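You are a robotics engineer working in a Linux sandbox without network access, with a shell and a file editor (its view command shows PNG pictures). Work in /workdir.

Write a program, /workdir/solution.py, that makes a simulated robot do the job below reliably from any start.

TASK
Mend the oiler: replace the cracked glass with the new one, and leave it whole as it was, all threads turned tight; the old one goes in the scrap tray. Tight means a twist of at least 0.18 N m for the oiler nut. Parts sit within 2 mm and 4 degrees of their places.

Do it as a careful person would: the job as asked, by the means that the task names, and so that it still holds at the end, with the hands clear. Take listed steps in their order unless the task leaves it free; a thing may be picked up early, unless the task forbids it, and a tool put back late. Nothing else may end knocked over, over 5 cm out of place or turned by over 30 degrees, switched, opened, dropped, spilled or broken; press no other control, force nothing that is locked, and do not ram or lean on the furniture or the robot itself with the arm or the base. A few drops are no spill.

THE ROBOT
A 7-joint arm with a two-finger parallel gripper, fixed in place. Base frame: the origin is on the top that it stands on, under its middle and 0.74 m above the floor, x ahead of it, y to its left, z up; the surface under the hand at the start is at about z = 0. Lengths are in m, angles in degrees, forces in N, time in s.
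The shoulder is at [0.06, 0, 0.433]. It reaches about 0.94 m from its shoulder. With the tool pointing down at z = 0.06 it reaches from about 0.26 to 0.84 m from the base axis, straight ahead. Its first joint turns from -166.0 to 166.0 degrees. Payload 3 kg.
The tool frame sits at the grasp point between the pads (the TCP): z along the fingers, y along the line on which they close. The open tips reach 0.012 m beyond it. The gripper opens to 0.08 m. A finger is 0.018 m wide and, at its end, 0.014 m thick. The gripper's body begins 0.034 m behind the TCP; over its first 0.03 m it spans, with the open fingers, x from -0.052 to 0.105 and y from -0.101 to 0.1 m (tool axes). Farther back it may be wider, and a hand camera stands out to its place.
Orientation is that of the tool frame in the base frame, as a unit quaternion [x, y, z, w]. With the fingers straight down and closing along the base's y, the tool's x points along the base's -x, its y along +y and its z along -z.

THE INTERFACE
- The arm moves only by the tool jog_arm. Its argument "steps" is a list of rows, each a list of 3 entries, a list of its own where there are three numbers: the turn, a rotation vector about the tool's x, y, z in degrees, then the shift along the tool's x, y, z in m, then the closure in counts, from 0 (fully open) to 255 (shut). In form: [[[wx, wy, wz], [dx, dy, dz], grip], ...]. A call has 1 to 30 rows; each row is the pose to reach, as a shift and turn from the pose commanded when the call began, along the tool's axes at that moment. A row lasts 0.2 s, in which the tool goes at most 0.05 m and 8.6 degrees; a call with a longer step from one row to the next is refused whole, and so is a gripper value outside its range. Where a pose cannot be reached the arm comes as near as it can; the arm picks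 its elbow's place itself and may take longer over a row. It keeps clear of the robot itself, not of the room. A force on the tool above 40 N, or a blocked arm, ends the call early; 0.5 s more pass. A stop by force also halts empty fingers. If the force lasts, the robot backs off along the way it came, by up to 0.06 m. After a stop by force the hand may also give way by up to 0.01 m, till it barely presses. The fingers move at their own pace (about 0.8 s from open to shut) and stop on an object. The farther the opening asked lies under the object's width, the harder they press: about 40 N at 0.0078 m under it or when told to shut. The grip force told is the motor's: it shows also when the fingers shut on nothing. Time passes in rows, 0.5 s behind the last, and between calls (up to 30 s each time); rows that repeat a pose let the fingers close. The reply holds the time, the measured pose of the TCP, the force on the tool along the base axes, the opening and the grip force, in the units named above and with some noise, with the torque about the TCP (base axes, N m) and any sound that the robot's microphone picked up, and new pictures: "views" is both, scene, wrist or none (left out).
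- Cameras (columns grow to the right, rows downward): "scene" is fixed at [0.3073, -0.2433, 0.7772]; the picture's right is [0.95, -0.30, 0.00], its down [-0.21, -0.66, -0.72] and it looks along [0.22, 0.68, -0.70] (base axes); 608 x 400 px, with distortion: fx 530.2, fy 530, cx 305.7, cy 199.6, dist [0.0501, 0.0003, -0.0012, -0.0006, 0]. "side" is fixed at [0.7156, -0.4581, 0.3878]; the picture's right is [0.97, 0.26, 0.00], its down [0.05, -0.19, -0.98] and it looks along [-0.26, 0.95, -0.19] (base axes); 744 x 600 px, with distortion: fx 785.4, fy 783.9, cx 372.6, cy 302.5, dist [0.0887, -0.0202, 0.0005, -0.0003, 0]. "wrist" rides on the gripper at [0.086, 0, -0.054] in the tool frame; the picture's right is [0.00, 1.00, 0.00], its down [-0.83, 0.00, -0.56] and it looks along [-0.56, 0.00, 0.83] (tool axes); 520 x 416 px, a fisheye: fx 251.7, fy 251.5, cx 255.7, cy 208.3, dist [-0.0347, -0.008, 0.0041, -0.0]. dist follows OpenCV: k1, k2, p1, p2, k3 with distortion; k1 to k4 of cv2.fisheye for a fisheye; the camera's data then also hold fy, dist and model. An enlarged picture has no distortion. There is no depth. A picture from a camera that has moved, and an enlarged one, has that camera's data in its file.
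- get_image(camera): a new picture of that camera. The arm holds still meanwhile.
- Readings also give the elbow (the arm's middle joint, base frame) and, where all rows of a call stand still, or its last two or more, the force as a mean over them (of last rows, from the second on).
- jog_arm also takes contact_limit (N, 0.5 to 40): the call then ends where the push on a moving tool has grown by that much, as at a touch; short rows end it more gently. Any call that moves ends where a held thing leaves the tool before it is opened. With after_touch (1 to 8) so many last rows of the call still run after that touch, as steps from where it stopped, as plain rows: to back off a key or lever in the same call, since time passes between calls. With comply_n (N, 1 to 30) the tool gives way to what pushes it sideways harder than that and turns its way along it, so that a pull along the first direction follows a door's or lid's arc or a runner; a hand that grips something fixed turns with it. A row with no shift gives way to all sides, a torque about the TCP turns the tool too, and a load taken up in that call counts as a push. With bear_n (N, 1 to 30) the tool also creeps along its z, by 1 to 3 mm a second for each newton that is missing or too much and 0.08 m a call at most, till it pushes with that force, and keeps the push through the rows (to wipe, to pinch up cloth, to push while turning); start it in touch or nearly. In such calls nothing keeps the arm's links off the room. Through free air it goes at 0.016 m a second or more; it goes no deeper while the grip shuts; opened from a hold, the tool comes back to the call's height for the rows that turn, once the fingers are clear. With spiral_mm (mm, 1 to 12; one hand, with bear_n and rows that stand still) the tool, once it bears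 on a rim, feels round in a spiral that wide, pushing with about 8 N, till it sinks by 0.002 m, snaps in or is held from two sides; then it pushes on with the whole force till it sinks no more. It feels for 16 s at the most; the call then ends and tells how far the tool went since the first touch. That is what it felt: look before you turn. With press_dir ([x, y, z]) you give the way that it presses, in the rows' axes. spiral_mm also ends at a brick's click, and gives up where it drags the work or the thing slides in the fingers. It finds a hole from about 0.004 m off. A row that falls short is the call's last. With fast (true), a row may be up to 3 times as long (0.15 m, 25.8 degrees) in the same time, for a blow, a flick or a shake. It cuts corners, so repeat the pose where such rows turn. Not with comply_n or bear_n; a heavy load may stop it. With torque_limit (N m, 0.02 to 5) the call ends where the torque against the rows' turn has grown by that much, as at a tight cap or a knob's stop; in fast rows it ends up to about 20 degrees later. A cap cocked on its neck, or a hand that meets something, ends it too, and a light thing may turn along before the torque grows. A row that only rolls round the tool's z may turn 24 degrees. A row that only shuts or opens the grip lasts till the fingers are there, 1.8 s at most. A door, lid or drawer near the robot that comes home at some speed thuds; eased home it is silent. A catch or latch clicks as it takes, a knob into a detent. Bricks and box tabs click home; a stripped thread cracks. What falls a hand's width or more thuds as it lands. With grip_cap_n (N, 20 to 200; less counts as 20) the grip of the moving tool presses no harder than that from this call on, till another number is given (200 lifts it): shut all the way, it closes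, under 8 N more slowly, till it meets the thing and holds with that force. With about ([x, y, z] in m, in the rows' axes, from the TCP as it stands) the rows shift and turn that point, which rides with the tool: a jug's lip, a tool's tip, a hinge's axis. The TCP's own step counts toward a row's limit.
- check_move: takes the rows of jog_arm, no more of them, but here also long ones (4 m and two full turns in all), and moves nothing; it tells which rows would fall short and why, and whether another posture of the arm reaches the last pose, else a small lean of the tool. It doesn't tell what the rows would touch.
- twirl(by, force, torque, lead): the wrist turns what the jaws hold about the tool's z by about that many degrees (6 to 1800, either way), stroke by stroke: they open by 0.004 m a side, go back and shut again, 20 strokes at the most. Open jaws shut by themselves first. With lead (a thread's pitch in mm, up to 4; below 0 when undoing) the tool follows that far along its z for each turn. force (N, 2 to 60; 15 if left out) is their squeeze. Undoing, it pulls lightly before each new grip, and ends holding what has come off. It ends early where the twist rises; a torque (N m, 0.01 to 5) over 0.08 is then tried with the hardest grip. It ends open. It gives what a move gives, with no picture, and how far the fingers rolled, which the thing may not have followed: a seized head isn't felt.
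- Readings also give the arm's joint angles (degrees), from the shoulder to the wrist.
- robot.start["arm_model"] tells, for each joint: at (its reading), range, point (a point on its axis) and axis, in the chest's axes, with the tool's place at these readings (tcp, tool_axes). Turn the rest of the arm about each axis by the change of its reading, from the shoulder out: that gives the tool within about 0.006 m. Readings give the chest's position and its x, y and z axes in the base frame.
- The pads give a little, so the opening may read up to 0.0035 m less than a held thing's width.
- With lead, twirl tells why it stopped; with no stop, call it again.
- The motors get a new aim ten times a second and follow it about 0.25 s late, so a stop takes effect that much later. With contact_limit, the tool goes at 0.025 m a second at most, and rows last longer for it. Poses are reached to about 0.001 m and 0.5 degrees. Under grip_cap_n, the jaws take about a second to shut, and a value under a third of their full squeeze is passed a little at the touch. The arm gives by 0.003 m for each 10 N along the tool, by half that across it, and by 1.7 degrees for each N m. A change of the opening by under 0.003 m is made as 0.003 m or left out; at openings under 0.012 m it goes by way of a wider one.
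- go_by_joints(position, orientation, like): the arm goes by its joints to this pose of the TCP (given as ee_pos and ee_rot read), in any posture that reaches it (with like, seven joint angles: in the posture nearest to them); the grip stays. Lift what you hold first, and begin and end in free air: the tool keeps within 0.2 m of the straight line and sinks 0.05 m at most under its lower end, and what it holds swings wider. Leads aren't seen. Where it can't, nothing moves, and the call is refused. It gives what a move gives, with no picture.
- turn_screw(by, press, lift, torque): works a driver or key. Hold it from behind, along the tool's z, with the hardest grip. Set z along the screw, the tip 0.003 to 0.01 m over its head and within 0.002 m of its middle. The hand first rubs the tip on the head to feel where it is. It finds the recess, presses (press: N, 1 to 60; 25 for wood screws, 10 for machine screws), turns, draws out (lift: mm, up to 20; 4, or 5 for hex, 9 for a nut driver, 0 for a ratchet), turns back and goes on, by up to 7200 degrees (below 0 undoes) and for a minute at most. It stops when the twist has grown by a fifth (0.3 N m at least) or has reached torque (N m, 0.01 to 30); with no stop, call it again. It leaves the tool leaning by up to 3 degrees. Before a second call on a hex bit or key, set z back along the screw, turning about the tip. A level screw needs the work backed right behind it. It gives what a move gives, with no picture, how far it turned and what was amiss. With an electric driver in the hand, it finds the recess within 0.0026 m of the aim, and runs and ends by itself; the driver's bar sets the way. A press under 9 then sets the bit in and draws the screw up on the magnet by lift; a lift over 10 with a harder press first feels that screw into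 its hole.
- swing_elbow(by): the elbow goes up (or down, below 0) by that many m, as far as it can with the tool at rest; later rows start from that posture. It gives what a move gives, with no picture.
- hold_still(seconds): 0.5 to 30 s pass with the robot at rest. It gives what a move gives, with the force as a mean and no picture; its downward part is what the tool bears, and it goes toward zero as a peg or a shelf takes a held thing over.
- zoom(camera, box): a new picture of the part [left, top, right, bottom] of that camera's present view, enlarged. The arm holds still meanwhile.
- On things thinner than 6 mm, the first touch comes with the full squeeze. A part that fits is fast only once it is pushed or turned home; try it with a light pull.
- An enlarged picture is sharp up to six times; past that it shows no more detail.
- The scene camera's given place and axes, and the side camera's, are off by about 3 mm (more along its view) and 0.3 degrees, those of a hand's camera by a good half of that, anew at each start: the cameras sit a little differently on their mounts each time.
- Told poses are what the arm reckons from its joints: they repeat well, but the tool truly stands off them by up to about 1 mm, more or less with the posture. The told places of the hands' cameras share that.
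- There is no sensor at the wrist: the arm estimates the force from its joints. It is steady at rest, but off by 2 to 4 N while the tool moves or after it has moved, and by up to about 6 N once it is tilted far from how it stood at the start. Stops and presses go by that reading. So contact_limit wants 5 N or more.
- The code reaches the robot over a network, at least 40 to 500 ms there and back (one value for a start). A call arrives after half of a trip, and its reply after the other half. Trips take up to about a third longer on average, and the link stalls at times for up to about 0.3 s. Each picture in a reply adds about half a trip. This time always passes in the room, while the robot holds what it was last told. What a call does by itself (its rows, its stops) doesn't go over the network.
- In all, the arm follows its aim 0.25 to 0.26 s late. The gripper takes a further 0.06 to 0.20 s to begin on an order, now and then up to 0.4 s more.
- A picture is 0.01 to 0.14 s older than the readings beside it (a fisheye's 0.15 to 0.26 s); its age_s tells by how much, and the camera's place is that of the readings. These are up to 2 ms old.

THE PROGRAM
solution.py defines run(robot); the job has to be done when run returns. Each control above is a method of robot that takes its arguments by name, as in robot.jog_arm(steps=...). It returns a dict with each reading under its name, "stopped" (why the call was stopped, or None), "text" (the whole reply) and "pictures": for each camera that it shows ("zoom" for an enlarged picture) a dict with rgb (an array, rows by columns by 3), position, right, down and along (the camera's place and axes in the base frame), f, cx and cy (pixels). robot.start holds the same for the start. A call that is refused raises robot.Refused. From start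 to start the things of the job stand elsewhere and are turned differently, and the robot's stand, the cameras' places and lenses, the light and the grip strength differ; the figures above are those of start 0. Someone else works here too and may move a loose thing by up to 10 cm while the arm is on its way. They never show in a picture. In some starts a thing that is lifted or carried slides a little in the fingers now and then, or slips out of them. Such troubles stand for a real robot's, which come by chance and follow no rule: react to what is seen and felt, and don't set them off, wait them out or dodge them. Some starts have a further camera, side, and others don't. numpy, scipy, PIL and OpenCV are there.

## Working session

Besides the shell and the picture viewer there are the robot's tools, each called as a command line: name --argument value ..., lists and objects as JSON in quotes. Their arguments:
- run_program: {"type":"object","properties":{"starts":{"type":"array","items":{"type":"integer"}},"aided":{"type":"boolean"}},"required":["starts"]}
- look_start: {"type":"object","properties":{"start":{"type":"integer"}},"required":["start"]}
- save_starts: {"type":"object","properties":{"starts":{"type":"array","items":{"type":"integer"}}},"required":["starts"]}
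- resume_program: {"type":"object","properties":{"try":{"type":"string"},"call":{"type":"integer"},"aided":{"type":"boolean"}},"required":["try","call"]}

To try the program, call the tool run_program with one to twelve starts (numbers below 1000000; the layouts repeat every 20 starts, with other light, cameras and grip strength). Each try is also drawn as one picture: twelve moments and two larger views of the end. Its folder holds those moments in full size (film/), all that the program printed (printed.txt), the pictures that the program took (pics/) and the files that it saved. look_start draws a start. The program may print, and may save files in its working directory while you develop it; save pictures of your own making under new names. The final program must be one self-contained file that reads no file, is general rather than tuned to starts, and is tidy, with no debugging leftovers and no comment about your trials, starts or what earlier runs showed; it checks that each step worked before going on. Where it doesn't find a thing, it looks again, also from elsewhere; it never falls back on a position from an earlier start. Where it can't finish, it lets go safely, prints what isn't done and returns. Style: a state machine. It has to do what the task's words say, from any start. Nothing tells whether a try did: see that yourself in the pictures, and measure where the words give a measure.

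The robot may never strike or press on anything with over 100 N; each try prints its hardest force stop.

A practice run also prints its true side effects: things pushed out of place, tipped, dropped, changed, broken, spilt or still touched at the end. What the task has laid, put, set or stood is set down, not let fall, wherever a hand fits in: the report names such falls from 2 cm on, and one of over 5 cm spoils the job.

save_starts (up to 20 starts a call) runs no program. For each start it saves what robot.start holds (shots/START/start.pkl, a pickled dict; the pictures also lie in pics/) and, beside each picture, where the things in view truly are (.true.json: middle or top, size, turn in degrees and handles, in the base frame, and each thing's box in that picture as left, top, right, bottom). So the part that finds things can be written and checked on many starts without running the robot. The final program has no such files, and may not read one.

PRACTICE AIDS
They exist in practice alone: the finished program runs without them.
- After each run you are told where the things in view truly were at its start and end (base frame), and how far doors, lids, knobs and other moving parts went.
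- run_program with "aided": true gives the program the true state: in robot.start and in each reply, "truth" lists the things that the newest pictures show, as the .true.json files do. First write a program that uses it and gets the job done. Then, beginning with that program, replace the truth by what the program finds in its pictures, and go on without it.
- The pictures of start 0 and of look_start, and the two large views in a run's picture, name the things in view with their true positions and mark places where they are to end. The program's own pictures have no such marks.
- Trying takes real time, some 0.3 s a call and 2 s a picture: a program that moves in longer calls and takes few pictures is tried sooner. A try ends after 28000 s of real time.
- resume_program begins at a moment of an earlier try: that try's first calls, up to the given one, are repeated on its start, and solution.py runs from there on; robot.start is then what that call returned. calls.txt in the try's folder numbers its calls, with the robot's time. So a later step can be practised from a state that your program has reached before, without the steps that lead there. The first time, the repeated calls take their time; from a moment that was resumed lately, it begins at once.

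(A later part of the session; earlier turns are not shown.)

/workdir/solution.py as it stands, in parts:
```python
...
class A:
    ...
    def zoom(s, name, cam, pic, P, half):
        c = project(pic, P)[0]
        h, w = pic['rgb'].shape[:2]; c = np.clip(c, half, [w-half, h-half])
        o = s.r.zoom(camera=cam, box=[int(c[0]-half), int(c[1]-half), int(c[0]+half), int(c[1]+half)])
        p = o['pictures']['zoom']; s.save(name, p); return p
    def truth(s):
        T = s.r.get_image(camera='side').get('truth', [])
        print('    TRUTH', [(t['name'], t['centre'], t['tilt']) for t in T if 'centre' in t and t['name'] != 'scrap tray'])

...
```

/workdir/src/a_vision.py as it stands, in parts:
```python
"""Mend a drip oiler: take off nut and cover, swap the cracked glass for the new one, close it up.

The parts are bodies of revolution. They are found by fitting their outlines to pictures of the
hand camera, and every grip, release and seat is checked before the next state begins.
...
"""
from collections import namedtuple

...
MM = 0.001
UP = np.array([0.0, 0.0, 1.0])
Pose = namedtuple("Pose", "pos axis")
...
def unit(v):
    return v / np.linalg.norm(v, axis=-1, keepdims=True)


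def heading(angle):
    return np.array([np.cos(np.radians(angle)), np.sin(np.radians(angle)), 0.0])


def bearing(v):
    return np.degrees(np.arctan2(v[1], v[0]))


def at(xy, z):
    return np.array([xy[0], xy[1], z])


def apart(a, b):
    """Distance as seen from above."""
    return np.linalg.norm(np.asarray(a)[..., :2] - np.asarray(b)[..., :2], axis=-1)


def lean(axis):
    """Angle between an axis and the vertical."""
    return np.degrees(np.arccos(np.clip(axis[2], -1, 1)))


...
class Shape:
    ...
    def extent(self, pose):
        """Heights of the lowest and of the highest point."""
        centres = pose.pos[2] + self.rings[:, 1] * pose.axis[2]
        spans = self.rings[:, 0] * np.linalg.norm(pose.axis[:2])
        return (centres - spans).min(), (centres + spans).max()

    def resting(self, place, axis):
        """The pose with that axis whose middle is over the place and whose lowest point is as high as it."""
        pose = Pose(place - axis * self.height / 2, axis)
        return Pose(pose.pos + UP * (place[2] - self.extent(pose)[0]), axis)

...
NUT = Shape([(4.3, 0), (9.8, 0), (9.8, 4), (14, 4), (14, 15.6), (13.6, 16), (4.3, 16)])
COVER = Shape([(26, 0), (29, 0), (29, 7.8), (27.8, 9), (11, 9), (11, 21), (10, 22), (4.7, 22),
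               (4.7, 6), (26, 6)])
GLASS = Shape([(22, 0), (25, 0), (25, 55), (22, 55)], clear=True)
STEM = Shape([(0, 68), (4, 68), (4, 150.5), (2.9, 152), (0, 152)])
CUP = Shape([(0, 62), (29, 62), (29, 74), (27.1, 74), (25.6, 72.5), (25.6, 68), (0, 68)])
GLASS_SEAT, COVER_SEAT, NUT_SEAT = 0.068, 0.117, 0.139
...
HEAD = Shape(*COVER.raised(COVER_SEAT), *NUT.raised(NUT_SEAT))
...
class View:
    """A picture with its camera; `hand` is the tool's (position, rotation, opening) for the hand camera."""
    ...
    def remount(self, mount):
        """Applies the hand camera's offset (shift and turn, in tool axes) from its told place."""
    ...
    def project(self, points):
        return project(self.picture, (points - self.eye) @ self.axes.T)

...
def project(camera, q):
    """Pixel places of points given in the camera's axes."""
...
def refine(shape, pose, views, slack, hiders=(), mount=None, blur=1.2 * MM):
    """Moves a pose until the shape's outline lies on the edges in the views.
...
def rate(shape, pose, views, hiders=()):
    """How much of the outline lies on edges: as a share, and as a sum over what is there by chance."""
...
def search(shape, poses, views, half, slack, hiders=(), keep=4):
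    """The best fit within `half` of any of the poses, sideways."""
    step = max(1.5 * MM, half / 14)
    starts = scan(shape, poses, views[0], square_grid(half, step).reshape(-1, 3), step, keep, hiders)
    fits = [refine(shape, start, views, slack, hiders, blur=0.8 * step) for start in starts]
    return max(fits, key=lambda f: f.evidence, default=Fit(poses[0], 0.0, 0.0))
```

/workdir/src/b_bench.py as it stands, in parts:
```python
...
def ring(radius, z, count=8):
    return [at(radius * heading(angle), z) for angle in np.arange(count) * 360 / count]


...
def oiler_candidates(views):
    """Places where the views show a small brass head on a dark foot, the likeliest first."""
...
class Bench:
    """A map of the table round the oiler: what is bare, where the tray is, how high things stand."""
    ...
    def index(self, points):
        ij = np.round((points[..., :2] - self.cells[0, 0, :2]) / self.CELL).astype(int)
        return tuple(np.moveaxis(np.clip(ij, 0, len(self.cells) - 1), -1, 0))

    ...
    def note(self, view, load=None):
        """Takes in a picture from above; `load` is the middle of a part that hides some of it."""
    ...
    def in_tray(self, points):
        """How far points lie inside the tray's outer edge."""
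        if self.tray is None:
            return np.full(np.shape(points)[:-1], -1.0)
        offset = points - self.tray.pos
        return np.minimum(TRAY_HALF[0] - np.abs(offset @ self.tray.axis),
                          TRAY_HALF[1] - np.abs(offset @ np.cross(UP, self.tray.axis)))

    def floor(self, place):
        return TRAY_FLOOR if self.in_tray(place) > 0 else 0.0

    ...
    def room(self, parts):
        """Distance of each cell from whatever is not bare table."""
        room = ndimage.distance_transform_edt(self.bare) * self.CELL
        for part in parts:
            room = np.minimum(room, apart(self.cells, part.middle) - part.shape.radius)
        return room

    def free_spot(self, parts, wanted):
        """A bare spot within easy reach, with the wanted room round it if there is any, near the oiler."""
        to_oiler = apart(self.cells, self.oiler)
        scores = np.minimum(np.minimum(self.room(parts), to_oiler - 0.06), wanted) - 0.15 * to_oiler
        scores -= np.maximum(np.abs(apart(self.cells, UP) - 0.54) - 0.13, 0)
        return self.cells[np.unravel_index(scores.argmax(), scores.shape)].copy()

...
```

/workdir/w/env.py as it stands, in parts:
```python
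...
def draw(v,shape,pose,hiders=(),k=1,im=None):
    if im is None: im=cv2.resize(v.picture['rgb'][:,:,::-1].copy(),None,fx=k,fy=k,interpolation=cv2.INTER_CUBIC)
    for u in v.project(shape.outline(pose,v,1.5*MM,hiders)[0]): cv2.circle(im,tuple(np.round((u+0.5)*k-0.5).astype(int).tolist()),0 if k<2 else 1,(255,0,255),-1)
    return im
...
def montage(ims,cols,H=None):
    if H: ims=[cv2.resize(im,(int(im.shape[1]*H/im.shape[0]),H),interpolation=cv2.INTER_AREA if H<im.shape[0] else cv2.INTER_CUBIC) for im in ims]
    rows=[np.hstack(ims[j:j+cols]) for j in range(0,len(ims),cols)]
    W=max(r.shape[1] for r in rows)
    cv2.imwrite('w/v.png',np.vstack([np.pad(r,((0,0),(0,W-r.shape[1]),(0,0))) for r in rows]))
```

View /workdir/w/v.png

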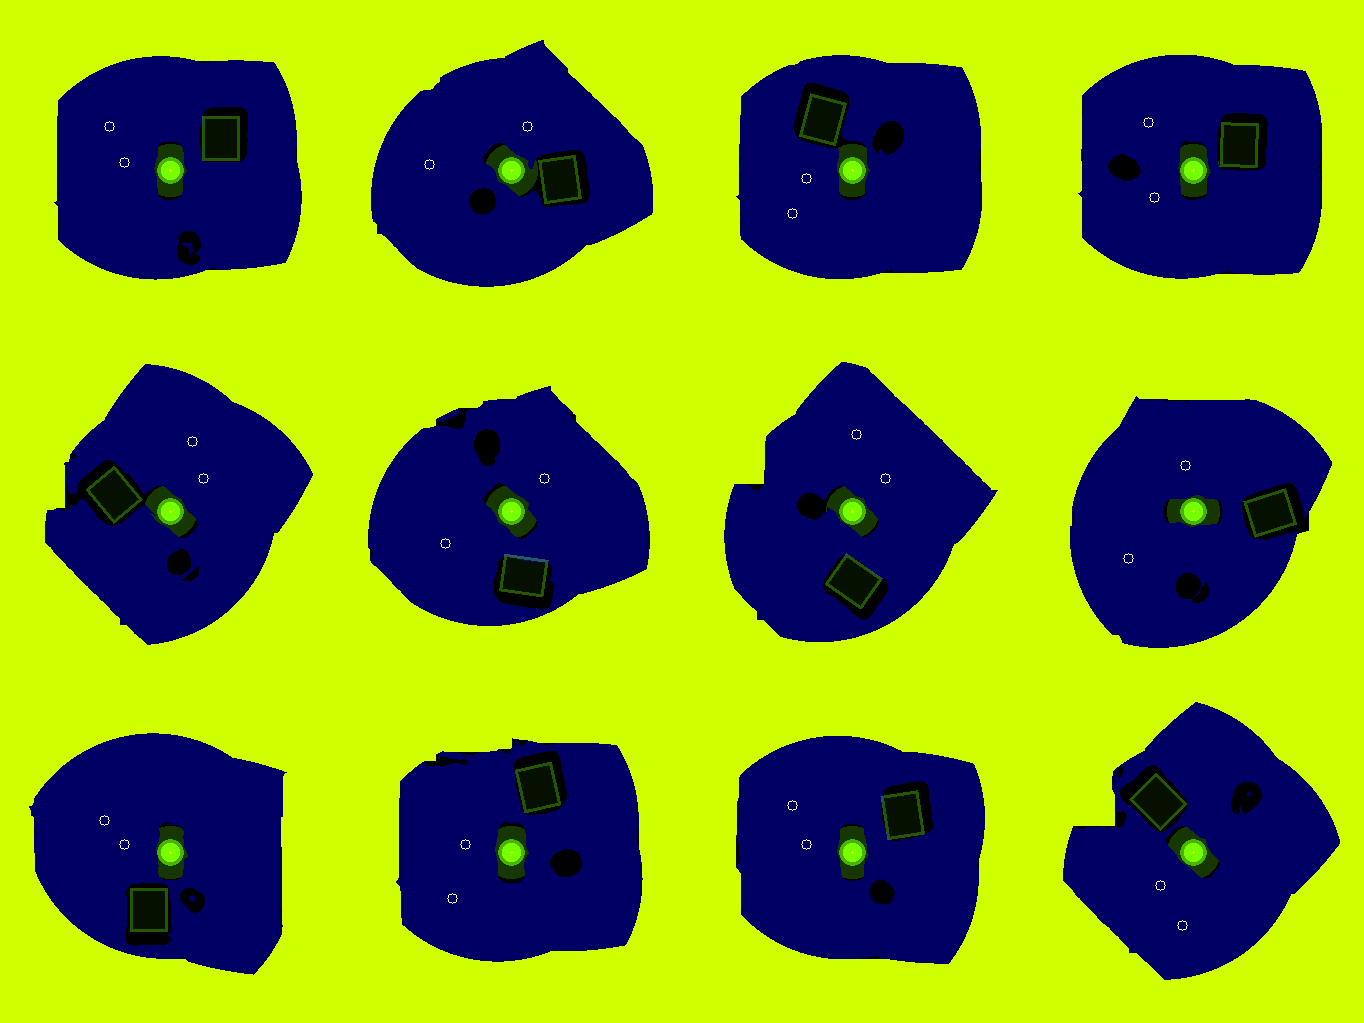

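```bash
cd /workdir && cat > src/c_arm.py <<'E'


# ---------------------------------------------------------------- the arm

SHOULDER = np.array([0.06, 0.0, 0.0])
FULL_OPENING = 0.08

Stance = namedtuple("Stance", "pos yaw tilt")


class Trouble(Exception):
    """A step did not work; its state may be tried again."""


def wrap(angle):
    return (angle + 180) % 360 - 180


def attitude(yaw, tilt):
    """Fingers down and the camera looking along the yaw; a positive tilt lifts the camera's side."""
    return Rotation.from_euler("ZY", [yaw, 180 + tilt], degrees=True)


def wrist_middle(place):
    """The yaw at which the last joint is in the middle of its range."""
    return bearing(place - SHOULDER) + 45


def hand_points(opening):
    """Points that fill the fingers, palm, camera and wrist, in tool axes."""
    inner = opening / 2 / MM
    boxes = [((-26, 26), (-101, 101), (-100, -34)), ((-52, -26), (-17, 17), (-80, -36)),
             ((70, 94), (-15, 15), (-75, -45)), ((94, 105), (-15, 15), (-75, -60)),
             ((-45, 45), (-90, 45), (-250, -100))]
    for side in (1, -1):
        boxes += [((-9, 9), (side * inner, side * (inner + 14)), (-10, 12)),
                  ((-10, 10), (side * (inner + 10), side * (inner + 26)), (-34, -14))]
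    grids = [np.meshgrid(*(np.linspace(a, b, int(abs(b - a) / 12) + 2) for a, b in box)) for box in boxes]
    return np.vstack([np.stack(grid, -1).reshape(-1, 3) for grid in grids]) * MM


class Arm:
    """Moves in terms of place, yaw and tilt, and takes pictures."""

    def __init__(self, robot):
        self.robot = robot
        self.grip = 0
        self.load_width = None
        self.mount = np.zeros(6)
        self.read(robot.start)
        self.lens = robot.start["pictures"]["wrist"]
        self.lens_place = self.rot.inv().apply(np.array(self.lens["position"]) - self.pos)
        self.lens_axes = self.rot.inv().apply([self.lens[k] for k in ("right", "down", "along")])

    def read(self, reply):
        self.pos = np.array(reply["ee_pos"], float)
        self.rot = Rotation.from_quat(reply["ee_rot"])
        self.width = reply["width"]
        self.twist = reply["ft_torque"][2]
        _, across, along = self.rot.as_matrix().T
        rough = bearing(self.pos - SHOULDER) - reply["joint angles"][6]
        self.yaw = rough + wrap(bearing(across) - 90 - rough)
        self.tilt = np.degrees(np.arctan2(-along @ heading(self.yaw), -along[2]))

    def call(self, control, **arguments):
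        """Runs a control and tells why it stopped, if it did; a lost load is a Trouble."""
        reply = getattr(self.robot, control)(**arguments)
        self.read(reply)
        stopped = reply["stopped"] or ""
        if self.load_width and (self.width < self.load_width - 4 * MM or "left the tool" in stopped):
            self.load_width = None
            raise Trouble("the part has slipped out of the fingers")
        return stopped

    def row(self, pos, yaw, tilt):
        back = self.rot.inv()
        turn = (back * attitude(yaw, tilt)).as_rotvec(degrees=True)
        return [turn.tolist(), back.apply(pos - self.pos).tolist(), self.grip]

    def path(self, goal, stride):
        """Stances that lead to the goal on an arc round the base."""
        a, b = (np.array([apart(p, SHOULDER), bearing(p - SHOULDER), p[2], yaw, tilt])
                for p, yaw, tilt in ((self.pos, self.yaw, self.tilt), goal))
        d = b - a
        length = np.linalg.norm([d[0], max(a[0], b[0]) * np.radians(d[1]), d[2]])
        count = int(max(length / stride, np.hypot(d[3], d[4]) / 7.5)) + 1
        return [Stance(SHOULDER + at(r * heading(azimuth), z), yaw, tilt)
                for r, azimuth, z, yaw, tilt in np.linspace(a, b, count + 1)[1:]]

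    def follow(self, stances, **limits):
        for first in range(0, len(stances), 30):
            stopped = self.call("jog_arm", steps=[self.row(*s) for s in stances[first:first + 30]], **limits)
            if stopped:
                return stopped
        return ""

    def move(self, goal, stride=0.03):
        stopped = self.follow(self.path(goal, stride))
        if stopped or np.linalg.norm(self.pos - goal.pos) > 8 * MM:
            raise Trouble(f"the arm did not get there: {stopped or 'out of reach'}")

    def move_exactly(self, goal):
        self.move(goal, 0.01)
        for _ in range(2):
            if np.linalg.norm(self.pos - goal.pos) > 0.3 * MM:
                self.move(goal)

    def at_height(self, z):
        return Stance(at(self.pos, z), self.yaw, self.tilt)

    def feel(self, goal, stride=2 * MM):
        """Moves slowly towards the goal and tells whether a touch stopped it."""
        return bool(self.follow(self.path(goal, stride), contact_limit=6))

    def reaches(self, goal):
        reply = self.robot.check_move(steps=[self.row(*s) for s in self.path(goal, 1.0)[::-3][::-1]])
        return "fall short" not in reply["text"]

    def still(self, **limits):
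        return self.call("jog_arm", steps=[[[0, 0, 0], [0, 0, 0], self.grip]] * 2, **limits)

    def open(self, width=FULL_OPENING):
        self.load_width = None
        self.grip = int(255 * max(0, 1 - width / FULL_OPENING))
        self.still()

    def close(self, force):
        self.grip = 255
        self.still(grip_cap_n=force)

    def hand(self):
        return self.pos, self.rot, self.width

    def picture(self, camera="wrist"):
        self.call("hold_still", seconds=0.5)
        picture = self.robot.get_image(camera=camera)["pictures"][camera]
        return View(picture, self.hand() if camera == "wrist" else None, self.mount)

    def look(self, target, radius, camera="wrist"):
        """An enlarged view of a ball round the target, or None where the camera does not show it."""
        lens = self.robot.start["pictures"][camera]
        eye, axes = lens["position"], np.array([lens[k] for k in ("right", "down", "along")])
        if camera == "wrist":
            self.call("hold_still", seconds=0.5)
            eye, axes = self.pos + self.rot.apply(self.lens_place), self.rot.apply(self.lens_axes)
        ray = axes @ (target - eye)
        size = np.array(lens["rgb"].shape[1::-1])
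        centre = project(lens, ray)
        if unit(ray)[2] < 0.5 or (centre < 8).any() or (centre > size - 8).any():
            return None
        half = int(np.clip(lens["f"] * radius / np.linalg.norm(ray), 40, 150))
        left, top = np.clip(centre - half, 0, size - 2 * half - 1).astype(int).tolist()
        reply = self.robot.zoom(camera=camera, box=[left, top, left + 2 * half, top + 2 * half])
        return View(reply["pictures"]["zoom"], self.hand() if camera == "wrist" else None, self.mount)
E
cat > src/d_hands.py <<'E'


# ---------------------------------------------------------------- finding and handling the parts

SEEN = 0.45          # share of an outline that must lie on edges
HOVER = 0.045        # height over a grasp from which the last look is taken
OVERVIEW = 0.33      # height of the tool for pictures of the table


class Part:
    """A loose part. `pose` is where it was last seen; `hold` is its pose in tool axes while it is held."""

    def __init__(self, name, shape, neck, waist, force):
        self.name, self.shape, self.force = name, shape, force
        self.neck, self.waist = neck, waist     # (height, width) of the grasp when upright, and when not
        self.pose = self.hold = None

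    @property
    def middle(self):
        return self.shape.middle(self.pose)

    @property
    def upright(self):
        return lean(self.pose.axis) < 45

    @property
    def grasp(self):
        return self.neck if self.upright else self.waist


def pitch(axis, yaw):
    """How far an axis leans from the vertical towards the camera's side."""
    return np.degrees(np.arctan2(-axis @ heading(yaw), axis[2]))


class Worker:
    """Finds, picks up, carries, sets down and seats parts."""

    def __init__(self, robot):
        self.arm = Arm(robot)
        self.bench = None
        self.nut = Part("nut", NUT, (0.0145, 0.028), (0.010, 0.028), 30)
        self.cover = Part("cover", COVER, (0.022, 0.022), (0.004, 0.058), 30)
        self.old = Part("cracked glass", GLASS, (0.053, 0.05), (0.043, 0.05), 25)
        self.new = Part("new glass", GLASS, (0.053, 0.05), (0.043, 0.05), 25)
        self.parts = [self.nut, self.cover, self.old, self.new]

    # -- what is known

    def placed(self, but=None):
        return [p for p in self.parts if p.pose and not p.hold and p is not but]

    def load(self):
        return next((p for p in self.parts if p.hold), None)

    def held_pose(self, part):
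        return Pose(self.arm.pos + self.arm.rot.apply(part.hold.pos), self.arm.rot.apply(part.hold.axis))

    def note_hold(self, part, pose):
        """Keeps a pose as seen from the tool; the pads keep the part midway between them."""
        back = self.arm.rot.inv()
        part.hold = Pose(back.apply(pose.pos - self.arm.pos) * [1, 0, 1],
                         unit(back.apply(pose.axis) * [1, 0, 1]))

    def hiders(self, part):
        """The opaque things that may stand between the camera and a part."""
        foot = Pose(self.bench.oiler, UP)
        others = [(p.shape, p.pose) for p in self.placed(but=part) if not p.shape.clear]
        return [(STEM, foot), (CUP, foot)] + others

    def on_oiler(self, part):
        return apart(part.middle, self.bench.oiler) < 0.035 and part.middle[2] > GLASS_SEAT

    # -- moving

    def travel(self, goal):
        """Goes over whatever stands on the way."""
        arm, load = self.arm, self.load()
        heights = self.bench.heights(self.placed())
        near = np.any([apart(self.bench.cells, p) < 0.13 for p in np.linspace(arm.pos, goal.pos, 8)], 0)
        hang = max(0.035, np.hypot(load.neck[0], load.shape.radius) if load else 0)
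        z = max(heights[near].max() + hang + 0.01, goal.pos[2])
        if arm.pos[2] < z - 2 * MM:
            arm.move(arm.at_height(z), 0.012 if load else 0.03)
        arm.move(goal._replace(pos=at(goal.pos, z)), 0.025 if load else 0.035)
        if z > goal.pos[2]:
            arm.move(goal, 0.02)

    def best_stance(self, options, opening, part):
        """Of (stance, cost) options, the cheapest that leaves the hand room and is within reach."""
        heights = self.bench.heights(self.placed(but=part))
        grown = [ndimage.maximum_filter(heights, size) for size in (3, 7, 11, 19)]
        hand = hand_points(opening)
        rated = []
        for stance, cost in options:
            points = stance.pos + attitude(stance.yaw, stance.tilt).apply(hand)
            cells = self.bench.index(points)
            crowded = [(h[cells] > points[:, 2]).any() for h in grown]
            strain = max(abs(stance.yaw - wrist_middle(stance.pos)) - 90, 0) / 60
            turn = abs(stance.yaw - self.arm.yaw) / 300
            rated.append((cost + np.dot(crowded, [100, 3, 2, 1]) + strain + turn, stance))
        for cost, stance in sorted(rated, key=lambda r: r[0])[:12]:
            if cost < 100 and self.arm.reaches(stance):
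                return stance
        raise Trouble(f"there is no room for the hand at the {part.name}")

    def yaws(self, place, axis=UP):
        """The yaws within the wrist's range at which the fingers close square to an axis."""
        if np.linalg.norm(axis[:2]) < 0.1:
            yaws = self.arm.yaw + 15 * np.arange(-24, 25)
        else:
            yaws = bearing(axis) + 180 * np.arange(-3, 4)
        return yaws[np.abs(yaws - wrist_middle(place)) < 140]

    # -- seeing

    def look_at(self, shape, pose, margin=0.012):
        view = self.arm.look(shape.middle(pose), np.hypot(shape.radius, shape.height / 2) + margin)
        if view is None:
            raise Trouble("the hand camera does not show the place")
        return view

    def sight(self, part):
        """Looks for a part close to where it was last seen; forgets its place if it is not there."""
        view = self.look_at(part.shape, part.pose, 0.02)
        fit = self.settle(part, search(part.shape, [part.pose], [view], 0.012, (0.01, 0.001, 1),
                                       self.hiders(part)), [view])
        part.pose = fit.pose if fit.score > SEEN else None
        return part.pose is not None

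    def settle(self, part, fit, views):
        """Lets a fit rest flat on what is under it, unless the pictures speak against that."""
        shape, hiders = part.shape, self.hiders(part)
        free = refine(shape, fit.pose, views, (0.005, 0.005, 10), hiders)
        middle, axis = shape.middle(fit.pose), fit.pose.axis
        if apart(middle, self.bench.oiler) < 0.035 and middle[2] > GLASS_SEAT:
            rest = refine(shape, Pose(at(self.bench.oiler, fit.pose.pos[2]), UP), views,
                          (0.0005, 0.005, 0.1), hiders)
        else:
            axis = np.sign(axis[2]) * UP if abs(axis[2]) > 0.7 else unit(at(axis, 0))
            flat = shape.resting(at(middle, self.bench.floor(middle)), axis)
            rest = refine(shape, flat, views, (0.005, 0.0002, 0.1 if axis[2] else 2), hiders)
        fit = free if free.evidence > 1.15 * rest.evidence + 3 else rest
        if shape is GLASS and fit.pose.axis[2] < -0.5:
            fit = fit._replace(pose=Pose(fit.pose.pos + fit.pose.axis * shape.height, -fit.pose.axis))
        return fit

    def identify(self, part, place):
        """Looks closely at a place on the table for the part, standing, upside down or lying."""
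        shape = part.shape
        view = self.arm.look(at(place, 0.015), shape.radius + 0.05)
        if view is None:
            return False
        axes = [UP, -UP] + [heading(a) for a in range(0, 180 if shape is GLASS else 360, 15)]
        poses = [shape.resting(at(place, self.bench.floor(place)), axis) for axis in axes]
        fits = [self.settle(part, search(shape, some, [view], 0.03, (0.01, 0.001, 4), self.hiders(part), 2),
                            [view]) for some in (poses[:1], poses[1:2], poses[2:])]
        fit = max(fits, key=lambda f: f.evidence)
        taken = any(np.linalg.norm(p.middle - shape.middle(fit.pose)) < 0.012 for p in self.placed(but=part))
        part.pose = fit.pose if fit.score > SEEN and not taken else None
        return part.pose is not None

    def vantage_points(self, place):
        """Stances for pictures of the table: first over the place, then round the oiler."""
        for centre in [place] + [self.bench.oiler + offset for offset in ring(0.15, 0, 4)]:
            radius = np.clip(apart(centre, SHOULDER), 0.33, 0.62)
            centre = SHOULDER + at(radius * heading(bearing(centre - SHOULDER)), OVERVIEW)
            for yaw in sorted(wrist_middle(centre) + np.array([-90, 90]), key=lambda y: abs(y - self.arm.yaw)):
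                yield Stance(centre, yaw, 0)

    def find(self, part, near):
        """Searches the table for a part, beginning with what shows nearest to a place."""
        for stance in self.vantage_points(near):
            self.travel(stance)
            view = self.arm.picture()
            self.bench.note(view)
            spots = [s for s in self.bench.spots(view, part is self.new)[:8]
                     if all(apart(s, p.middle) > 0.02 for p in self.placed(but=part))]
            for spot in sorted(spots, key=lambda s: spots.index(s) + apart(s, near) / 0.1)[:5]:
                if self.identify(part, spot):
                    return
        raise Trouble(f"the {part.name} is nowhere to be seen")

    def check_hold(self, part):
        """Measures how the held part sits in the fingers, where it may have slid."""
        pose = self.held_pose(part)
        view = self.look_at(part.shape, pose)
        starts = [Pose(pose.pos - slide * UP, pose.axis) for slide in (0, 0.003, 0.006, 0.009)]
        fit = max((refine(part.shape, start, [view], (0.0002, 0.005, 2), self.hiders(part))
                   for start in starts), key=lambda f: f.evidence)
        if fit.score < SEEN - 0.1:
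            raise Trouble(f"the {part.name} does not sit in the fingers as it should")
        self.note_hold(part, fit.pose)

    # -- picking up

    def plan_grasp(self, part):
        """A grasp with room for the hand that leaves the part as upright in the fingers as may be."""
        height, width = part.grasp
        centre = part.pose.pos + part.pose.axis * height
        options = []
        for yaw in self.yaws(centre, part.pose.axis):
            leaning = pitch(part.pose.axis, yaw)
            for tilt in [-30, -15, 0, 15, 30, 45] + [-leaning] * (abs(leaning) < 30):
                for lift in (0, 0.003, 0.006):
                    cost = abs(wrap(leaning + tilt)) * (1 if part.upright else 0.3) + lift / MM
                    options.append((Stance(centre + lift * UP, yaw, tilt), cost))
        return self.best_stance(options, width + 0.02, part)

    def pick(self, part):
        """Grips a part wherever and however it rests."""
        arm = self.arm
        near = self.bench.oiler
        for _ in range(5):
            if not part.pose:
                self.find(part, near)
            near, expected = part.middle, part.pose
            grasp = self.plan_grasp(part)
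            arm.open(part.grasp[1] + 0.02)
            self.travel(grasp._replace(pos=grasp.pos + HOVER * UP))
            if self.sight(part) and apart(part.middle, near) < 0.008 and part.pose.axis @ expected.axis > 0.99:
                break
        else:
            raise Trouble(f"the {part.name} is not where it was seen")
        height, width = part.grasp
        grasp = grasp._replace(pos=grasp.pos + part.pose.pos - expected.pos
                               + (part.pose.axis - expected.axis) * height)
        arm.move_exactly(grasp._replace(pos=grasp.pos + 0.025 * UP))
        arm.feel(grasp, 3 * MM)
        if arm.pos[2] > grasp.pos[2] + 3 * MM:
            raise Trouble(f"the fingers met something over the {part.name}")
        arm.close(part.force)
        if not width - 4 * MM < arm.width < width + 2 * MM:
            raise Trouble(f"the fingers did not close on the {part.name}")
        arm.load_width = arm.width
        self.note_hold(part, part.pose)

    def take(self, part):
        """Ends with the part upright in the fingers; one that has fallen over is turned step by step."""
        for _ in range(5):
            self.pick(part)
            if part.hold.axis[2] < -0.8:
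                return
            self.put_aside(part, 0.15)
        raise Trouble(f"the {part.name} could not be stood up")

    # -- setting down

    def stance_for(self, part, place, yaw, tilt):
        """Where the tool is when the held part rests on the place."""
        rotation = attitude(yaw, tilt)
        pose = part.shape.resting(place, rotation.apply(part.hold.axis))
        return Stance(pose.pos - rotation.apply(part.hold.pos), yaw, tilt)

    def plan_release(self, part, place):
        """A stance that sets the held part down as upright as the hand can, near a pose that it rests in."""
        in_hand = np.degrees(np.arctan2(part.hold.axis[0], -part.hold.axis[2]))
        options = []
        for rest in (0, -90, 90, 180):
            for miss in range(-20, 21, 5):
                tilt = wrap(in_hand - rest - miss)
                if abs(tilt) < 52:
                    options += [(self.stance_for(part, place, yaw, tilt), abs(rest) / 4 + abs(miss) / 2)
                                for yaw in self.yaws(place)]
        return self.best_stance(options, self.arm.width + 0.02, part)

    def let_go(self, part):
        arm = self.arm
        part.pose, part.hold = self.held_pose(part), None
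        arm.open(arm.width + 0.02)
        arm.move(arm.at_height(arm.pos[2] + HOVER), 0.015)

    def set_down(self, part, stance):
        """Lowers the held part from over the stance until it touches, and lets go."""
        arm = self.arm
        arm.move(stance._replace(pos=stance.pos + 0.02 * UP), 0.02)
        for _ in range(3):
            touched = arm.feel(stance._replace(pos=stance.pos - 0.005 * UP))
            if arm.pos[2] < stance.pos[2] + 0.003:
                break
            self.check_hold(part)
            if touched and part.shape.extent(self.held_pose(part))[0] < self.bench.floor(arm.pos) + 0.003:
                break
        else:
            raise Trouble(f"something is in the way of the {part.name}")
        self.let_go(part)

    def put_aside(self, part, room):
        """Sets the held part on a spot that is seen to be bare."""
        for _ in range(3):
            spot = self.bench.free_spot(self.placed(), room)
            stance = self.plan_release(part, spot)
            self.travel(stance._replace(pos=stance.pos + 0.12 * UP))
            self.bench.note(self.arm.picture(), part.shape.middle(self.held_pose(part)))
            if self.bench.room(self.placed())[self.bench.index(spot)] > 0.045:
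                self.set_down(part, stance)
                if not self.sight(part):
                    self.find(part, spot)
                return
        raise Trouble(f"there is no bare spot for the {part.name}")

    # -- seating

    def stance_on_stem(self, part, height):
        """Where the tool is when the held part is upright round the stem with its foot at that height."""
        tilt = np.degrees(np.arctan2(part.hold.axis[0], -part.hold.axis[2]))
        yaw = np.clip(self.arm.yaw, *(wrist_middle(self.bench.oiler) + np.array([-100, 100])))
        return self.stance_for(part, at(self.bench.oiler, height), yaw, tilt)

    def seat(self, part, mouth, height):
        """Guides the held part in at the height `mouth`, lowers it to `height` and lets go."""
        arm = self.arm
        self.travel(self.stance_on_stem(part, STEM.height + 0.012))
        self.check_hold(part)
        for attempt in range(4):
            arm.move_exactly(self.stance_on_stem(part, mouth + 0.004))
            arm.feel(self.stance_on_stem(part, height - 0.004))
            self.check_hold(part)
            if self.held_pose(part).pos[2] < height + 0.002:
                self.let_go(part)
                return
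        raise Trouble(f"the {part.name} does not go down to its seat")
E
cat > src/e_job.py <<'E'


# ---------------------------------------------------------------- the job

THREAD_PITCH = 1.25      # mm
THREAD_START = 0.147     # height of the nut's foot when it is set on the thread
TIGHT = 0.25             # N m, with a margin over the 0.18 asked for
TRIES = 8                # for each state


class State(Enum):
    FIND_OILER = "find the oiler"
    SURVEY = "measure the oiler and find the tray and the new glass"
    UNSCREW = "unscrew the nut"
    PARK_NUT = "lay the nut aside"
    PARK_COVER = "lay the cover aside"
    SCRAP = "put the cracked glass in the scrap tray"
    FIT_GLASS = "seat the new glass"
    FIT_COVER = "put the cover back"
    FIT_NUT = "set the nut on its thread"
    TIGHTEN = "turn the nut tight"
    INSPECT = "check the work"
    DONE = "done"


class Job(Worker):
    """The state machine: each state is a method that returns the next state or raises Trouble."""

    def run(self):
        state, tries = State.FIND_OILER, Counter()
        while state is not State.DONE and tries[state] < TRIES:
            tries[state] += 1
            try:
                state = getattr(self, state.name.lower())()
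            except (Trouble, self.arm.robot.Refused) as trouble:
                print(f"Trying to {state.value}: {trouble}.")
                self.back_off()
        self.withdraw()
        if state is State.DONE:
            print("The oiler is mended and the cracked glass is in the scrap tray.")
        else:
            left = list(State)[list(State).index(state):-1]
            print("Not done: " + "; ".join(s.value for s in left) + ".")

    def back_off(self):
        """Gets the hand empty and clear after a trouble."""
        arm, part = self.arm, self.load()
        if part:
            part.pose, part.hold = self.held_pose(part), None
            if arm.load_width:
                arm.feel(arm.at_height(0.012))
            else:
                part.pose = None
        arm.open()
        arm.follow(arm.path(arm.at_height(arm.pos[2] + HOVER), 0.015))

    def withdraw(self):
        self.arm.follow(self.arm.path(self.arm.at_height(OVERVIEW), 0.03))

    # -- states

    def find_oiler(self):
        arm = self.arm
        views = {camera: arm.picture(camera) for camera in arm.robot.start["pictures"]}
        for place in oiler_candidates(views.values())[:4]:
            for camera in views:
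                view = arm.look(at(place, 0.135), 0.08, camera)
                fit = view and search(HEAD, [Pose(place, UP)], [view], 0.04, (0.02, 0.002, 0.2))
                if fit and fit.score > SEEN:
                    self.bench = Bench(at(fit.pose.pos, 0))
                    return State.SURVEY
        middle = wrist_middle(arm.pos)
        arm.move(Stance(at(arm.pos, 0.42), middle + wrap(arm.yaw + 100 - middle) * 0.75, 0))
        raise Trouble("no picture shows it")

    def survey(self):
        arm, oiler = self.arm, self.bench.oiler
        turn = 90 * np.sign(arm.yaw - wrist_middle(oiler))
        first, middle, last = wrist_middle(oiler) + np.array([turn, 0, -turn])
        arm.move(Stance(at(oiler, OVERVIEW), first, 0))
        overviews, views = [arm.picture()], []
        for z, yaw in ((0.24, first), (0.185, first), (0.19, middle), (0.185, last), (0.24, last)):
            arm.move(Stance(at(oiler, z), yaw, 0))
            views.append(arm.look(at(oiler, 0.135), 0.05))
            fit = search(HEAD, [Pose(oiler, UP)], views[-1:], 0.018, (0.01, 0.002, 0.2))
            if fit.score < SEEN:
                arm.move(arm.at_height(OVERVIEW))
                return State.FIND_OILER
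            oiler = at(fit.pose.pos, 0)
        arm.mount[:] = 0
        oiler = refine(HEAD, Pose(oiler, UP), views, (0.01, 1e-5, 0.01), mount=arm.mount, blur=2 * MM).pose.pos
        self.bench = Bench(at(oiler, 0))
        for part, height in ((self.nut, NUT_SEAT), (self.cover, COVER_SEAT), (self.old, GLASS_SEAT)):
            part.pose = Pose(at(oiler, height), UP)
        arm.move(Stance(at(oiler, OVERVIEW), last, 0))
        for view in overviews + [arm.picture()]:
            view.remount(arm.mount)
            self.bench.note(view)
        if not self.bench.tray:
            self.find_tray()
        self.find(self.new, self.bench.oiler)
        return State.UNSCREW

    def find_tray(self):
        for stance in self.vantage_points(self.bench.tray.pos if self.bench.tray else self.bench.oiler):
            self.travel(stance)
            load = self.load()
            if self.bench.note(self.arm.picture(), load and load.shape.middle(self.held_pose(load))):
                return
        raise Trouble("the scrap tray is nowhere to be seen")

    def over_nut(self):
        """Brings the open fingers round the nut on the stem."""
        arm, nut = self.arm, self.nut
        grasp = Stance(at(self.bench.oiler, nut.pose.pos[2] + nut.neck[0]), wrist_middle(self.bench.oiler), 0)
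        arm.open(nut.neck[1] + 0.016)
        if apart(arm.pos, grasp.pos) > 0.005:
            self.travel(grasp._replace(pos=grasp.pos + HOVER * UP))
        arm.move_exactly(grasp._replace(pos=grasp.pos + 0.025 * UP))
        if not self.sight(nut) or not self.on_oiler(nut):
            return False
        arm.move_exactly(grasp._replace(pos=at(grasp.pos, nut.pose.pos[2] + nut.neck[0])))
        return True

    def unscrew(self):
        arm, nut = self.arm, self.nut
        for _ in range(6):
            if not nut.pose or not self.over_nut():
                return State.PARK_NUT
            stopped = arm.call("twirl", by=-1080, force=40, lead=-THREAD_PITCH)
            if "come off" in stopped:
                arm.grip, arm.load_width = 255, arm.width
                self.note_hold(nut, Pose(arm.pos - nut.neck[0] * UP, UP))
                return State.PARK_NUT
        raise Trouble("it does not come off")

    def park(self, part):
        if not part.hold:
            self.take(part)
        self.put_aside(part, 0.08)

    def park_nut(self):
        self.park(self.nut)
        return State.PARK_COVER

    def park_cover(self):
        self.park(self.cover)
        return State.SCRAP

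    def scrap(self):
        old, bench = self.old, self.bench
        self.pick(old)
        for _ in range(3):
            place = bench.tray.pos
            stance = self.plan_release(old, place)
            self.travel(stance._replace(pos=stance.pos + 0.09 * UP))
            if not bench.find_tray(self.arm.picture()):
                self.find_tray()
            if apart(bench.tray.pos, place) < 0.012:
                self.set_down(old, stance)
                if self.sight(old) and bench.in_tray(old.middle) > 0.025:
                    return State.FIT_GLASS
                break
        raise Trouble("it is not in the tray")

    def fit(self, part, mouth, height):
        self.take(part)
        self.seat(part, mouth, height)
        if not self.sight(part) or not self.sits(part, height):
            raise Trouble(f"the {part.name} does not sit in its place")

    def sits(self, part, height):
        return (apart(part.middle, self.bench.oiler) < 0.002 and abs(part.pose.pos[2] - height) < 0.002
                and lean(part.pose.axis) < 3)

    def fit_glass(self):
        self.fit(self.new, CUP.height, GLASS_SEAT)
        return State.FIT_COVER

    def fit_cover(self):
        self.fit(self.cover, STEM.height, COVER_SEAT)
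        return State.FIT_NUT

    def fit_nut(self):
        self.fit(self.nut, STEM.height, THREAD_START)
        return State.TIGHTEN

    def tighten(self):
        arm, nut = self.arm, self.nut
        for _ in range(6):
            if not nut.pose or not self.over_nut():
                return State.FIT_NUT
            stopped = arm.call("twirl", by=1080, force=20, lead=THREAD_PITCH, torque=TIGHT)
            if "torque asked" in stopped:
                arm.open(nut.neck[1] + 0.016)
                arm.move(arm.at_height(arm.pos[2] + 0.025))
                if self.sight(nut) and self.sits(nut, NUT_SEAT):
                    return State.INSPECT
        raise Trouble("it does not get tight")

    def inspect(self):
        return State.DONE


def run(robot):
    Job(robot).run()
E
sed -i 's/^from collections import namedtuple/from collections import Counter, namedtuple\nfrom enum import Enum/' src/a_vision.py
cat > src/z_debug.py <<'E'


# ---- dev hooks
import time as _time, pickle as _pk, builtins as _b
_log = open('log.txt', 'w', buffering=1)
_S = {'t': 0, 'truth': {}, 'n': 0, 'calls': 0}
def L(*a): _b.print('%6.1f' % _S['t'], *a, file=_log)
def _f(v, k=1000): return '[' + ' '.join('%.1f' % (x * k) for x in v) + ']'
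_NAMES = {'nut': 'oiler nut', 'cover': 'oiler cover', 'cracked glass': 'cracked glass', 'new glass': 'glass'}
class _R:
    def __init__(s, r): s.r = r; s.start = r.start; s.Refused = r.Refused
    def __getattr__(s, n):
        def f(**k):
            o = getattr(s.r, n)(**k); _S['calls'] += 1
            if o.get('t'): _S['t'] = o['t']
            if 'truth' in o: _S['truth'] = {t['name']: t for t in o['truth'] if 'centre' in t}
            if n == 'check_move':
                if 'fall short' in o['text']: L('   check', o['text'][:110])
            elif 'ee_pos' in o and (o['stopped'] or n == 'twirl' or 'contact_limit' in k or 'grip_cap_n' in k or 'bear_n' in k or 'torque_limit' in k or 'sound' in o):
                L('   #%d' % _S['calls'], n, {a: b for a, b in k.items() if a != 'steps'}, _f(o['ee_pos']), 'w %.1f' % (o['width'] * 1e3), 'F', o['force'], 'g', o['finger_force'], 'tz', o['ft_torque'][2], o.get('sound', ''), (o['stopped'] or '')[:90])
            return o
        return f
def _truth(part, pose):
    t = _S['truth'].get(_NAMES[part.name])
    if not t or pose is None: return ''
    return 'ERR ' + _f(part.shape.middle(pose) - t['centre']) + ' true tilt %s' % t.get('tilt')
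_look0, _pic0 = Arm.look, Arm.picture
def _keep(v, arm):
    if v is not None:
        _S['n'] += 1; _S['view'] = v
        p = dict(v.picture); p['rgb'] = cv2.imencode('.png', p['rgb'])[1]
        _pk.dump((p, v.hand and (v.hand[0], v.hand[1].as_quat(), v.hand[2]), arm.mount.copy(), _S['truth']), open('v%03d.pkl' % _S['n'], 'wb'))
    return v
Arm.look = lambda s, *a, **k: _keep(_look0(s, *a, **k), s)
Arm.picture = lambda s, *a, **k: _keep(_pic0(s, *a, **k), s)
def _wrap(cls, name, after=None, before=None):
    f0 = getattr(cls, name)
    def f(s, *a, **k):
        if before: before(s, *a, **k)
        r = f0(s, *a, **k)
        if after: after(s, r, *a, **k)
        return r
    setattr(cls, name, f)
_wrap(Worker, 'settle', lambda s, r, part, fit, views: L('  v%03d settle' % _S['n'], part.name, 'score %.2f ev %.0f' % (r.score, r.evidence), _f(r.pose.pos), 'lean %.1f' % lean(r.pose.axis), _truth(part, r.pose)))
_wrap(Worker, 'check_hold', lambda s, r, part: L('  v%03d hold' % _S['n'], part.name, _f(part.hold.pos), 'pitch %.1f' % np.degrees(np.arctan2(part.hold.axis[0], -part.hold.axis[2])), 'at', _f(s.held_pose(part).pos), 'score %.2f' % rate(part.shape, s.held_pose(part), [_S['view']], s.hiders(part)).score, _truth(part, s.held_pose(part))))
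_wrap(Worker, 'pick', lambda s, r, part: L(' picked', part.name, _f(part.hold.pos)))
_wrap(Worker, 'best_stance', lambda s, r, *a: L('  stance', _f(r.pos), 'yaw %.0f (%.0f) tilt %.0f' % (r.yaw, r.yaw - wrist_middle(r.pos), r.tilt)))
_wrap(Worker, 'find', before=lambda s, part, near: L(' find', part.name, _f(near)))
_wrap(Bench, 'find_tray', lambda s, r, v: L('  v%03d tray' % _S['n'], r, s.tray and _f(s.tray.pos)))
_wrap(Job, 'survey', lambda s, r: L(' oiler', _f(s.bench.oiler), 'mount', _f(s.arm.mount[:3]), _f(s.arm.mount[3:], 57.3), s.nut.pose and _truth(s.nut, s.nut.pose)))
for _s in list(State)[:-1]:
    _wrap(Job, _s.name.lower(), before=lambda s, _s=_s: L('STATE', _s.name, '#%d' % _S['calls'], 'cpu %.0f' % _time.process_time()))
def print(*a):
    _b.print(*a); L('PRINT', *a)
def run(robot):
    Job(_R(robot)).run()
E
cat > w/build.sh <<'E'
cd /workdir
if [ "$1" = final ]; then cat src/[a-y]_*.py > solution.py; else cat src/[a-y]_*.py src/z_debug.py $1 > solution.py; fi
python3 -m py_compile solution.py && wc -l solution.py
E
sh w/build.sh; python3 - <<'E'
import pickle
d=pickle.load(open('/workdir/shots/0/start.pkl','rb')); print([k for k in d])
print(pickle.load(open('/workdir/runs/015_start0/truth.pkl','rb'))[:3])
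E
```

```text
1233 solution.py
['stopped', 'text', 't', 'ee_pos', 'ee_rot', 'force', 'ft_torque', 'width', 'finger_force', 'joint angles', 'elbow', 'chest position', 'chest axes', 'pictures', 'arm_model']
[{'name': 'glass', 'centre': [0.751, 0.271, 0.028], 'size': [0.05, 0.05, 0.055], 'yaw': -65.0, 'tilt': 0, 'foot_top_z': [0.0, 0.055]}, {'name': 'oiler cover', 'centre': [0.55, 0.228, 0.128], 'size': [0.058, 0.058, 0.022], 'yaw': 0.0, 'tilt': 0, 'foot_top_z': [0.117, 0.139]}, {'name': 'oiler nut', 'centre': [0.55, 0.228, 0.147], 'size': [0.028, 0.028, 0.016], 'yaw': 0.0, 'tilt': 0, 'foot_top_z': [0.139, 0.155]}]
```

run_program --starts '[1]' --aided true

```text
start 1: the program crashed; ended at 37 s after 31 calls; force stops 0; side effects: none; picture: runs/017_start1/film.png
truly, at the start (base frame, m): glass middle [0.5, 0.297, 0.028], turned 47.0 degrees; oiler cover middle [0.409, 0.369, 0.128], turned -135.0 degrees; oiler nut middle [0.409, 0.369, 0.147], turned -135.0 degrees; cracked glass middle [0.409, 0.369, 0.096], turned -135.0 degrees; scrap tray top [0.436, 0.519, 0.004], turned -172.0 degrees
truly, at the end (base frame, m): glass middle [0.5, 0.297, 0.028], turned 47.0 degrees; oiler cover middle [0.409, 0.369, 0.128], turned -135.0 degrees; oiler nut middle [0.409, 0.369, 0.147], turned -135.0 degrees; cracked glass middle [0.409, 0.369, 0.096], turned -135.0 degrees; scrap tray top [0.436, 0.519, 0.004], turned -172.0 degrees; scrap tray middle [0.436, 0.519, 0.011], turned -172.0 degrees
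Traceback (most recent call last):
  File "solution.py", line 1233, in run
    Job(_R(robot)).run()
    ~~~~~~~~~~~~~~~~~~^^
  File "solution.py", line 1005, in run
    state = getattr(self, state.name.lower())()
  File "solution.py", line 1217, in f
    r = f0(s, *a, **k)
  File "solution.py", line 1217, in f
    r = f0(s, *a, **k)
  File "solution.py", line 1072, in survey
    self.find(self.new, self.bench.oiler)
    ~~~~~~~~~^^^^^^^^^^^^^^^^^^^^^^^^^^^^
  File "solution.py", line 1217, in f
    r = f0(s, *a, **k)
  File "solution.py", line 828, in find
    for spot in sorted(spots, key=lambda s: spots.index(s) + apart(s, near) / 0.1)[:5]:
                ~~~~~~^^^^^^^^^^^^^^^^^^^^^^^^^^^^^^^^^^^^^^^^^^^^^^^^^^^^^^^^^^^^
  File "solution.py", line 828, in <lambda>
    for spot in sorted(spots, key=lambda s: spots.index(s) + apart(s, near) / 0.1)[:5]:
                                            ~~~~~~~~~~~^^^
ValueError: The truth value of an array with more than one element is ambiguous. Use a.any() or a.all()
```

```bash
cd /workdir && python3 - <<'E'
s=open('src/d_hands.py').read()
s=s.replace('''            for spot in sorted(spots, key=lambda s: spots.index(s) + apart(s, near) / 0.1)[:5]:
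                if self.identify(part, spot):
''','''            for k in np.argsort([rank + apart(s, near) / 0.1 for rank, s in enumerate(spots)])[:5]:
                if self.identify(part, spots[k]):
''')
open('src/d_hands.py','w').write(s)
E
sh w/build.sh
```

```text
1233 solution.py
```

run_program --starts '[1]' --aided true

```text
start 1: the program crashed; ended at 257 s after 71 calls; force stops 0; side effects: none; picture: runs/018_start1/film.png
truly, at the start (base frame, m): glass middle [0.5, 0.297, 0.028], turned 47.0 degrees; oiler cover middle [0.409, 0.369, 0.128], turned -135.0 degrees; oiler nut middle [0.409, 0.369, 0.147], turned -135.0 degrees; cracked glass middle [0.409, 0.369, 0.096], turned -135.0 degrees; scrap tray top [0.436, 0.519, 0.004], turned -172.0 degrees
truly, at the end (base frame, m): glass middle [0.5, 0.297, 0.028], turned 47.0 degrees; oiler cover middle [0.409, 0.369, 0.128], turned -135.0 degrees; oiler nut middle [0.277, 0.415, 0.008], turned -178.0 degrees; cracked glass middle [0.409, 0.369, 0.096], turned -135.0 degrees; scrap tray top [0.436, 0.519, 0.004], turned -172.0 degrees; scrap tray middle [0.436, 0.519, 0.011], turned -172.0 degrees
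Traceback (most recent call last):
  File "solution.py", line 1233, in run
    Job(_R(robot)).run()
    ~~~~~~~~~~~~~~~~~~^^
  File "solution.py", line 1005, in run
    state = getattr(self, state.name.lower())()
  File "solution.py", line 1217, in f
    r = f0(s, *a, **k)
  File "solution.py", line 1118, in park_cover
    self.park(self.cover)
    ~~~~~~~~~^^^^^^^^^^^^
  File "solution.py", line 1110, in park
    self.take(part)
    ~~~~~~~~~^^^^^^
  File "solution.py", line 890, in take
    self.pick(part)
    ~~~~~~~~~^^^^^^
  File "solution.py", line 1217, in f
    r = f0(s, *a, **k)
  File "solution.py", line 867, in pick
    grasp = self.plan_grasp(part)
  File "solution.py", line 853, in plan_grasp
    for tilt in [-30, -15, 0, 15, 30, 45] + [-leaning] * (abs(leaning) < 30):
                                            ~~~~~~~~~~~^~~~~~~~~~~~~~~~~~~~~
TypeError: can't multiply sequence by non-int of type 'numpy.bool'
```

```bash
cd /workdir && cut -c1-200 runs/018_start1/log.txt | head -150
```

```text
   0.0 STATE FIND_OILER #0 cpu 0
   4.4 STATE SURVEY #7 cpu 1
  33.6   v011 tray True [433.8 516.3 4.0]
  33.6   v011 tray True [436.6 517.6 4.0]
  33.6  find new glass [408.6 368.9 0.0]
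  36.5   v012 tray True [436.5 516.7 4.0]
  38.3   v013 settle new glass score 0.71 ev 240 [500.2 295.9 -6.4] lean 0.4 ERR [0.2 -1.3 -6.9] true tilt 0
  38.3   v013 settle new glass score 0.71 ev 238 [500.3 295.9 -6.3] lean 0.4 ERR [0.2 -1.2 -6.8] true tilt 0
  38.3   v013 settle new glass score 0.42 ev 69 [472.8 277.5 24.7] lean 89.4 ERR [-1.3 -10.2 -3.0] true tilt 0
  38.3  oiler [408.6 368.9 0.0] mount [1.7 -1.8 -2.3] [0.0 -0.2 0.1] ERR [-0.4 -0.1 0.0] true tilt 0
  38.3 STATE UNSCREW #33 cpu 6
  46.7   v014 settle nut score 0.78 ev 106 [408.7 368.9 139.6] lean 0.0 ERR [-0.3 -0.1 0.6] true tilt 0
 123.8    #41 twirl {'by': -1080, 'force': 40, 'lead': -1.25} [408.5 368.9 157.0] w 41.7 F [-0.4, -0.5, -0.5] g 0.1 tz -0.06  
 134.0   v015 settle nut score 0.56 ev 59 [408.6 372.6 137.4] lean 3.4 ERR [-0.7 3.9 -4.6] true tilt 0
 203.8    #51 twirl {'by': -1080, 'force': 40, 'lead': -1.25} [408.5 369.4 153.9] w 44.0 F [0.4, -0.8, -0.3] g 0.2 tz 0.0  
 214.0   v016 settle nut score 0.59 ev 65 [408.6 377.3 135.3] lean 1.7 ERR [-0.4 8.6 -9.7] true tilt 0
 238.7    #59 twirl {'by': -1080, 'force': 40, 'lead': -1.25} [408.5 368.8 156.1] w 28.0 F [0.0, -0.3, -0.6] g 41.2 tz -0.04  it has come off its thread and is still held
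 238.7 STATE PARK_NUT #59 cpu 7
 238.7   stance [276.6 416.9 14.5] yaw 207 (99) tilt 0
 246.2   v017 tray False [436.5 516.7 4.0]
 252.1    #67 jog_arm {'contact_limit': 6} [276.6 416.9 12.1] w 28.0 F [-2.1, -1.5, 1.8] g 40.7 tz -0.09  stopped in row 13: the force on the tool changed by as much as was asked; the commanded po
 256.4   v018 settle nut score 0.77 ev 105 [276.2 414.1 0.1] lean 0.0 ERR [-0.8 -0.9 0.1] true tilt 0
 256.4 STATE PARK_COVER #71 cpu 8
```

```bash
cd /workdir && cat >> w/env.py <<'E'
def lv(run,n):
    p,h,m,T=pickle.load(open(f'runs/{run}/v{n:03d}.pkl','rb'))
    p['rgb']=cv2.imdecode(p['rgb'],1)
    return View(p,h and (h[0],Rotation.from_quat(h[1]),h[2]),m),T
def raw(v,k=1): return cv2.resize(v.picture['rgb'][:,:,::-1].copy(),None,fx=k,fy=k,interpolation=cv2.INTER_CUBIC)
E
cat > w/t.py <<'E'
exec(open('/workdir/w/env.py').read())
r='018_start1'
v,T=lv(r,13); f=refine(GLASS,Pose(np.array([0.5,0.297,0]),UP),[v],(0.005,0.0002,0.1)); print(f)
v2,T=lv(r,15); f2=refine(NUT,Pose(np.array([0.4086,0.3689,0.142]),UP),[v2],(0.0005,0.005,0.1)); print(f2)
v3,T=lv(r,18); f3=refine(NUT,Pose(np.array([0.2762,0.4141,0]),UP),[v3],(0.005,0.0002,0.1)); print(f3)
montage([raw(v),raw(v2),raw(v3),draw(v,GLASS,f.pose),draw(v2,NUT,f2.pose),draw(v3,NUT,f3.pose)],3)
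E
python3 w/t.py
```

```text
Fit(pose=Pose(pos=array([ 0.5,  0.3, -0. ]), axis=array([0., 0., 1.])), score=np.float64(0.4740268859780556), evidence=np.float64(101.28364763922832))
Fit(pose=Pose(pos=array([0.41, 0.37, 0.14]), axis=array([ 0., -0.,  1.])), score=np.float64(0.7774396132011129), evidence=np.float64(106.46903374384819))
Fit(pose=Pose(pos=array([0.28, 0.41, 0.  ]), axis=array([0., 0., 1.])), score=np.float64(0.7678118595270156), evidence=np.float64(104.3220446745245))
```

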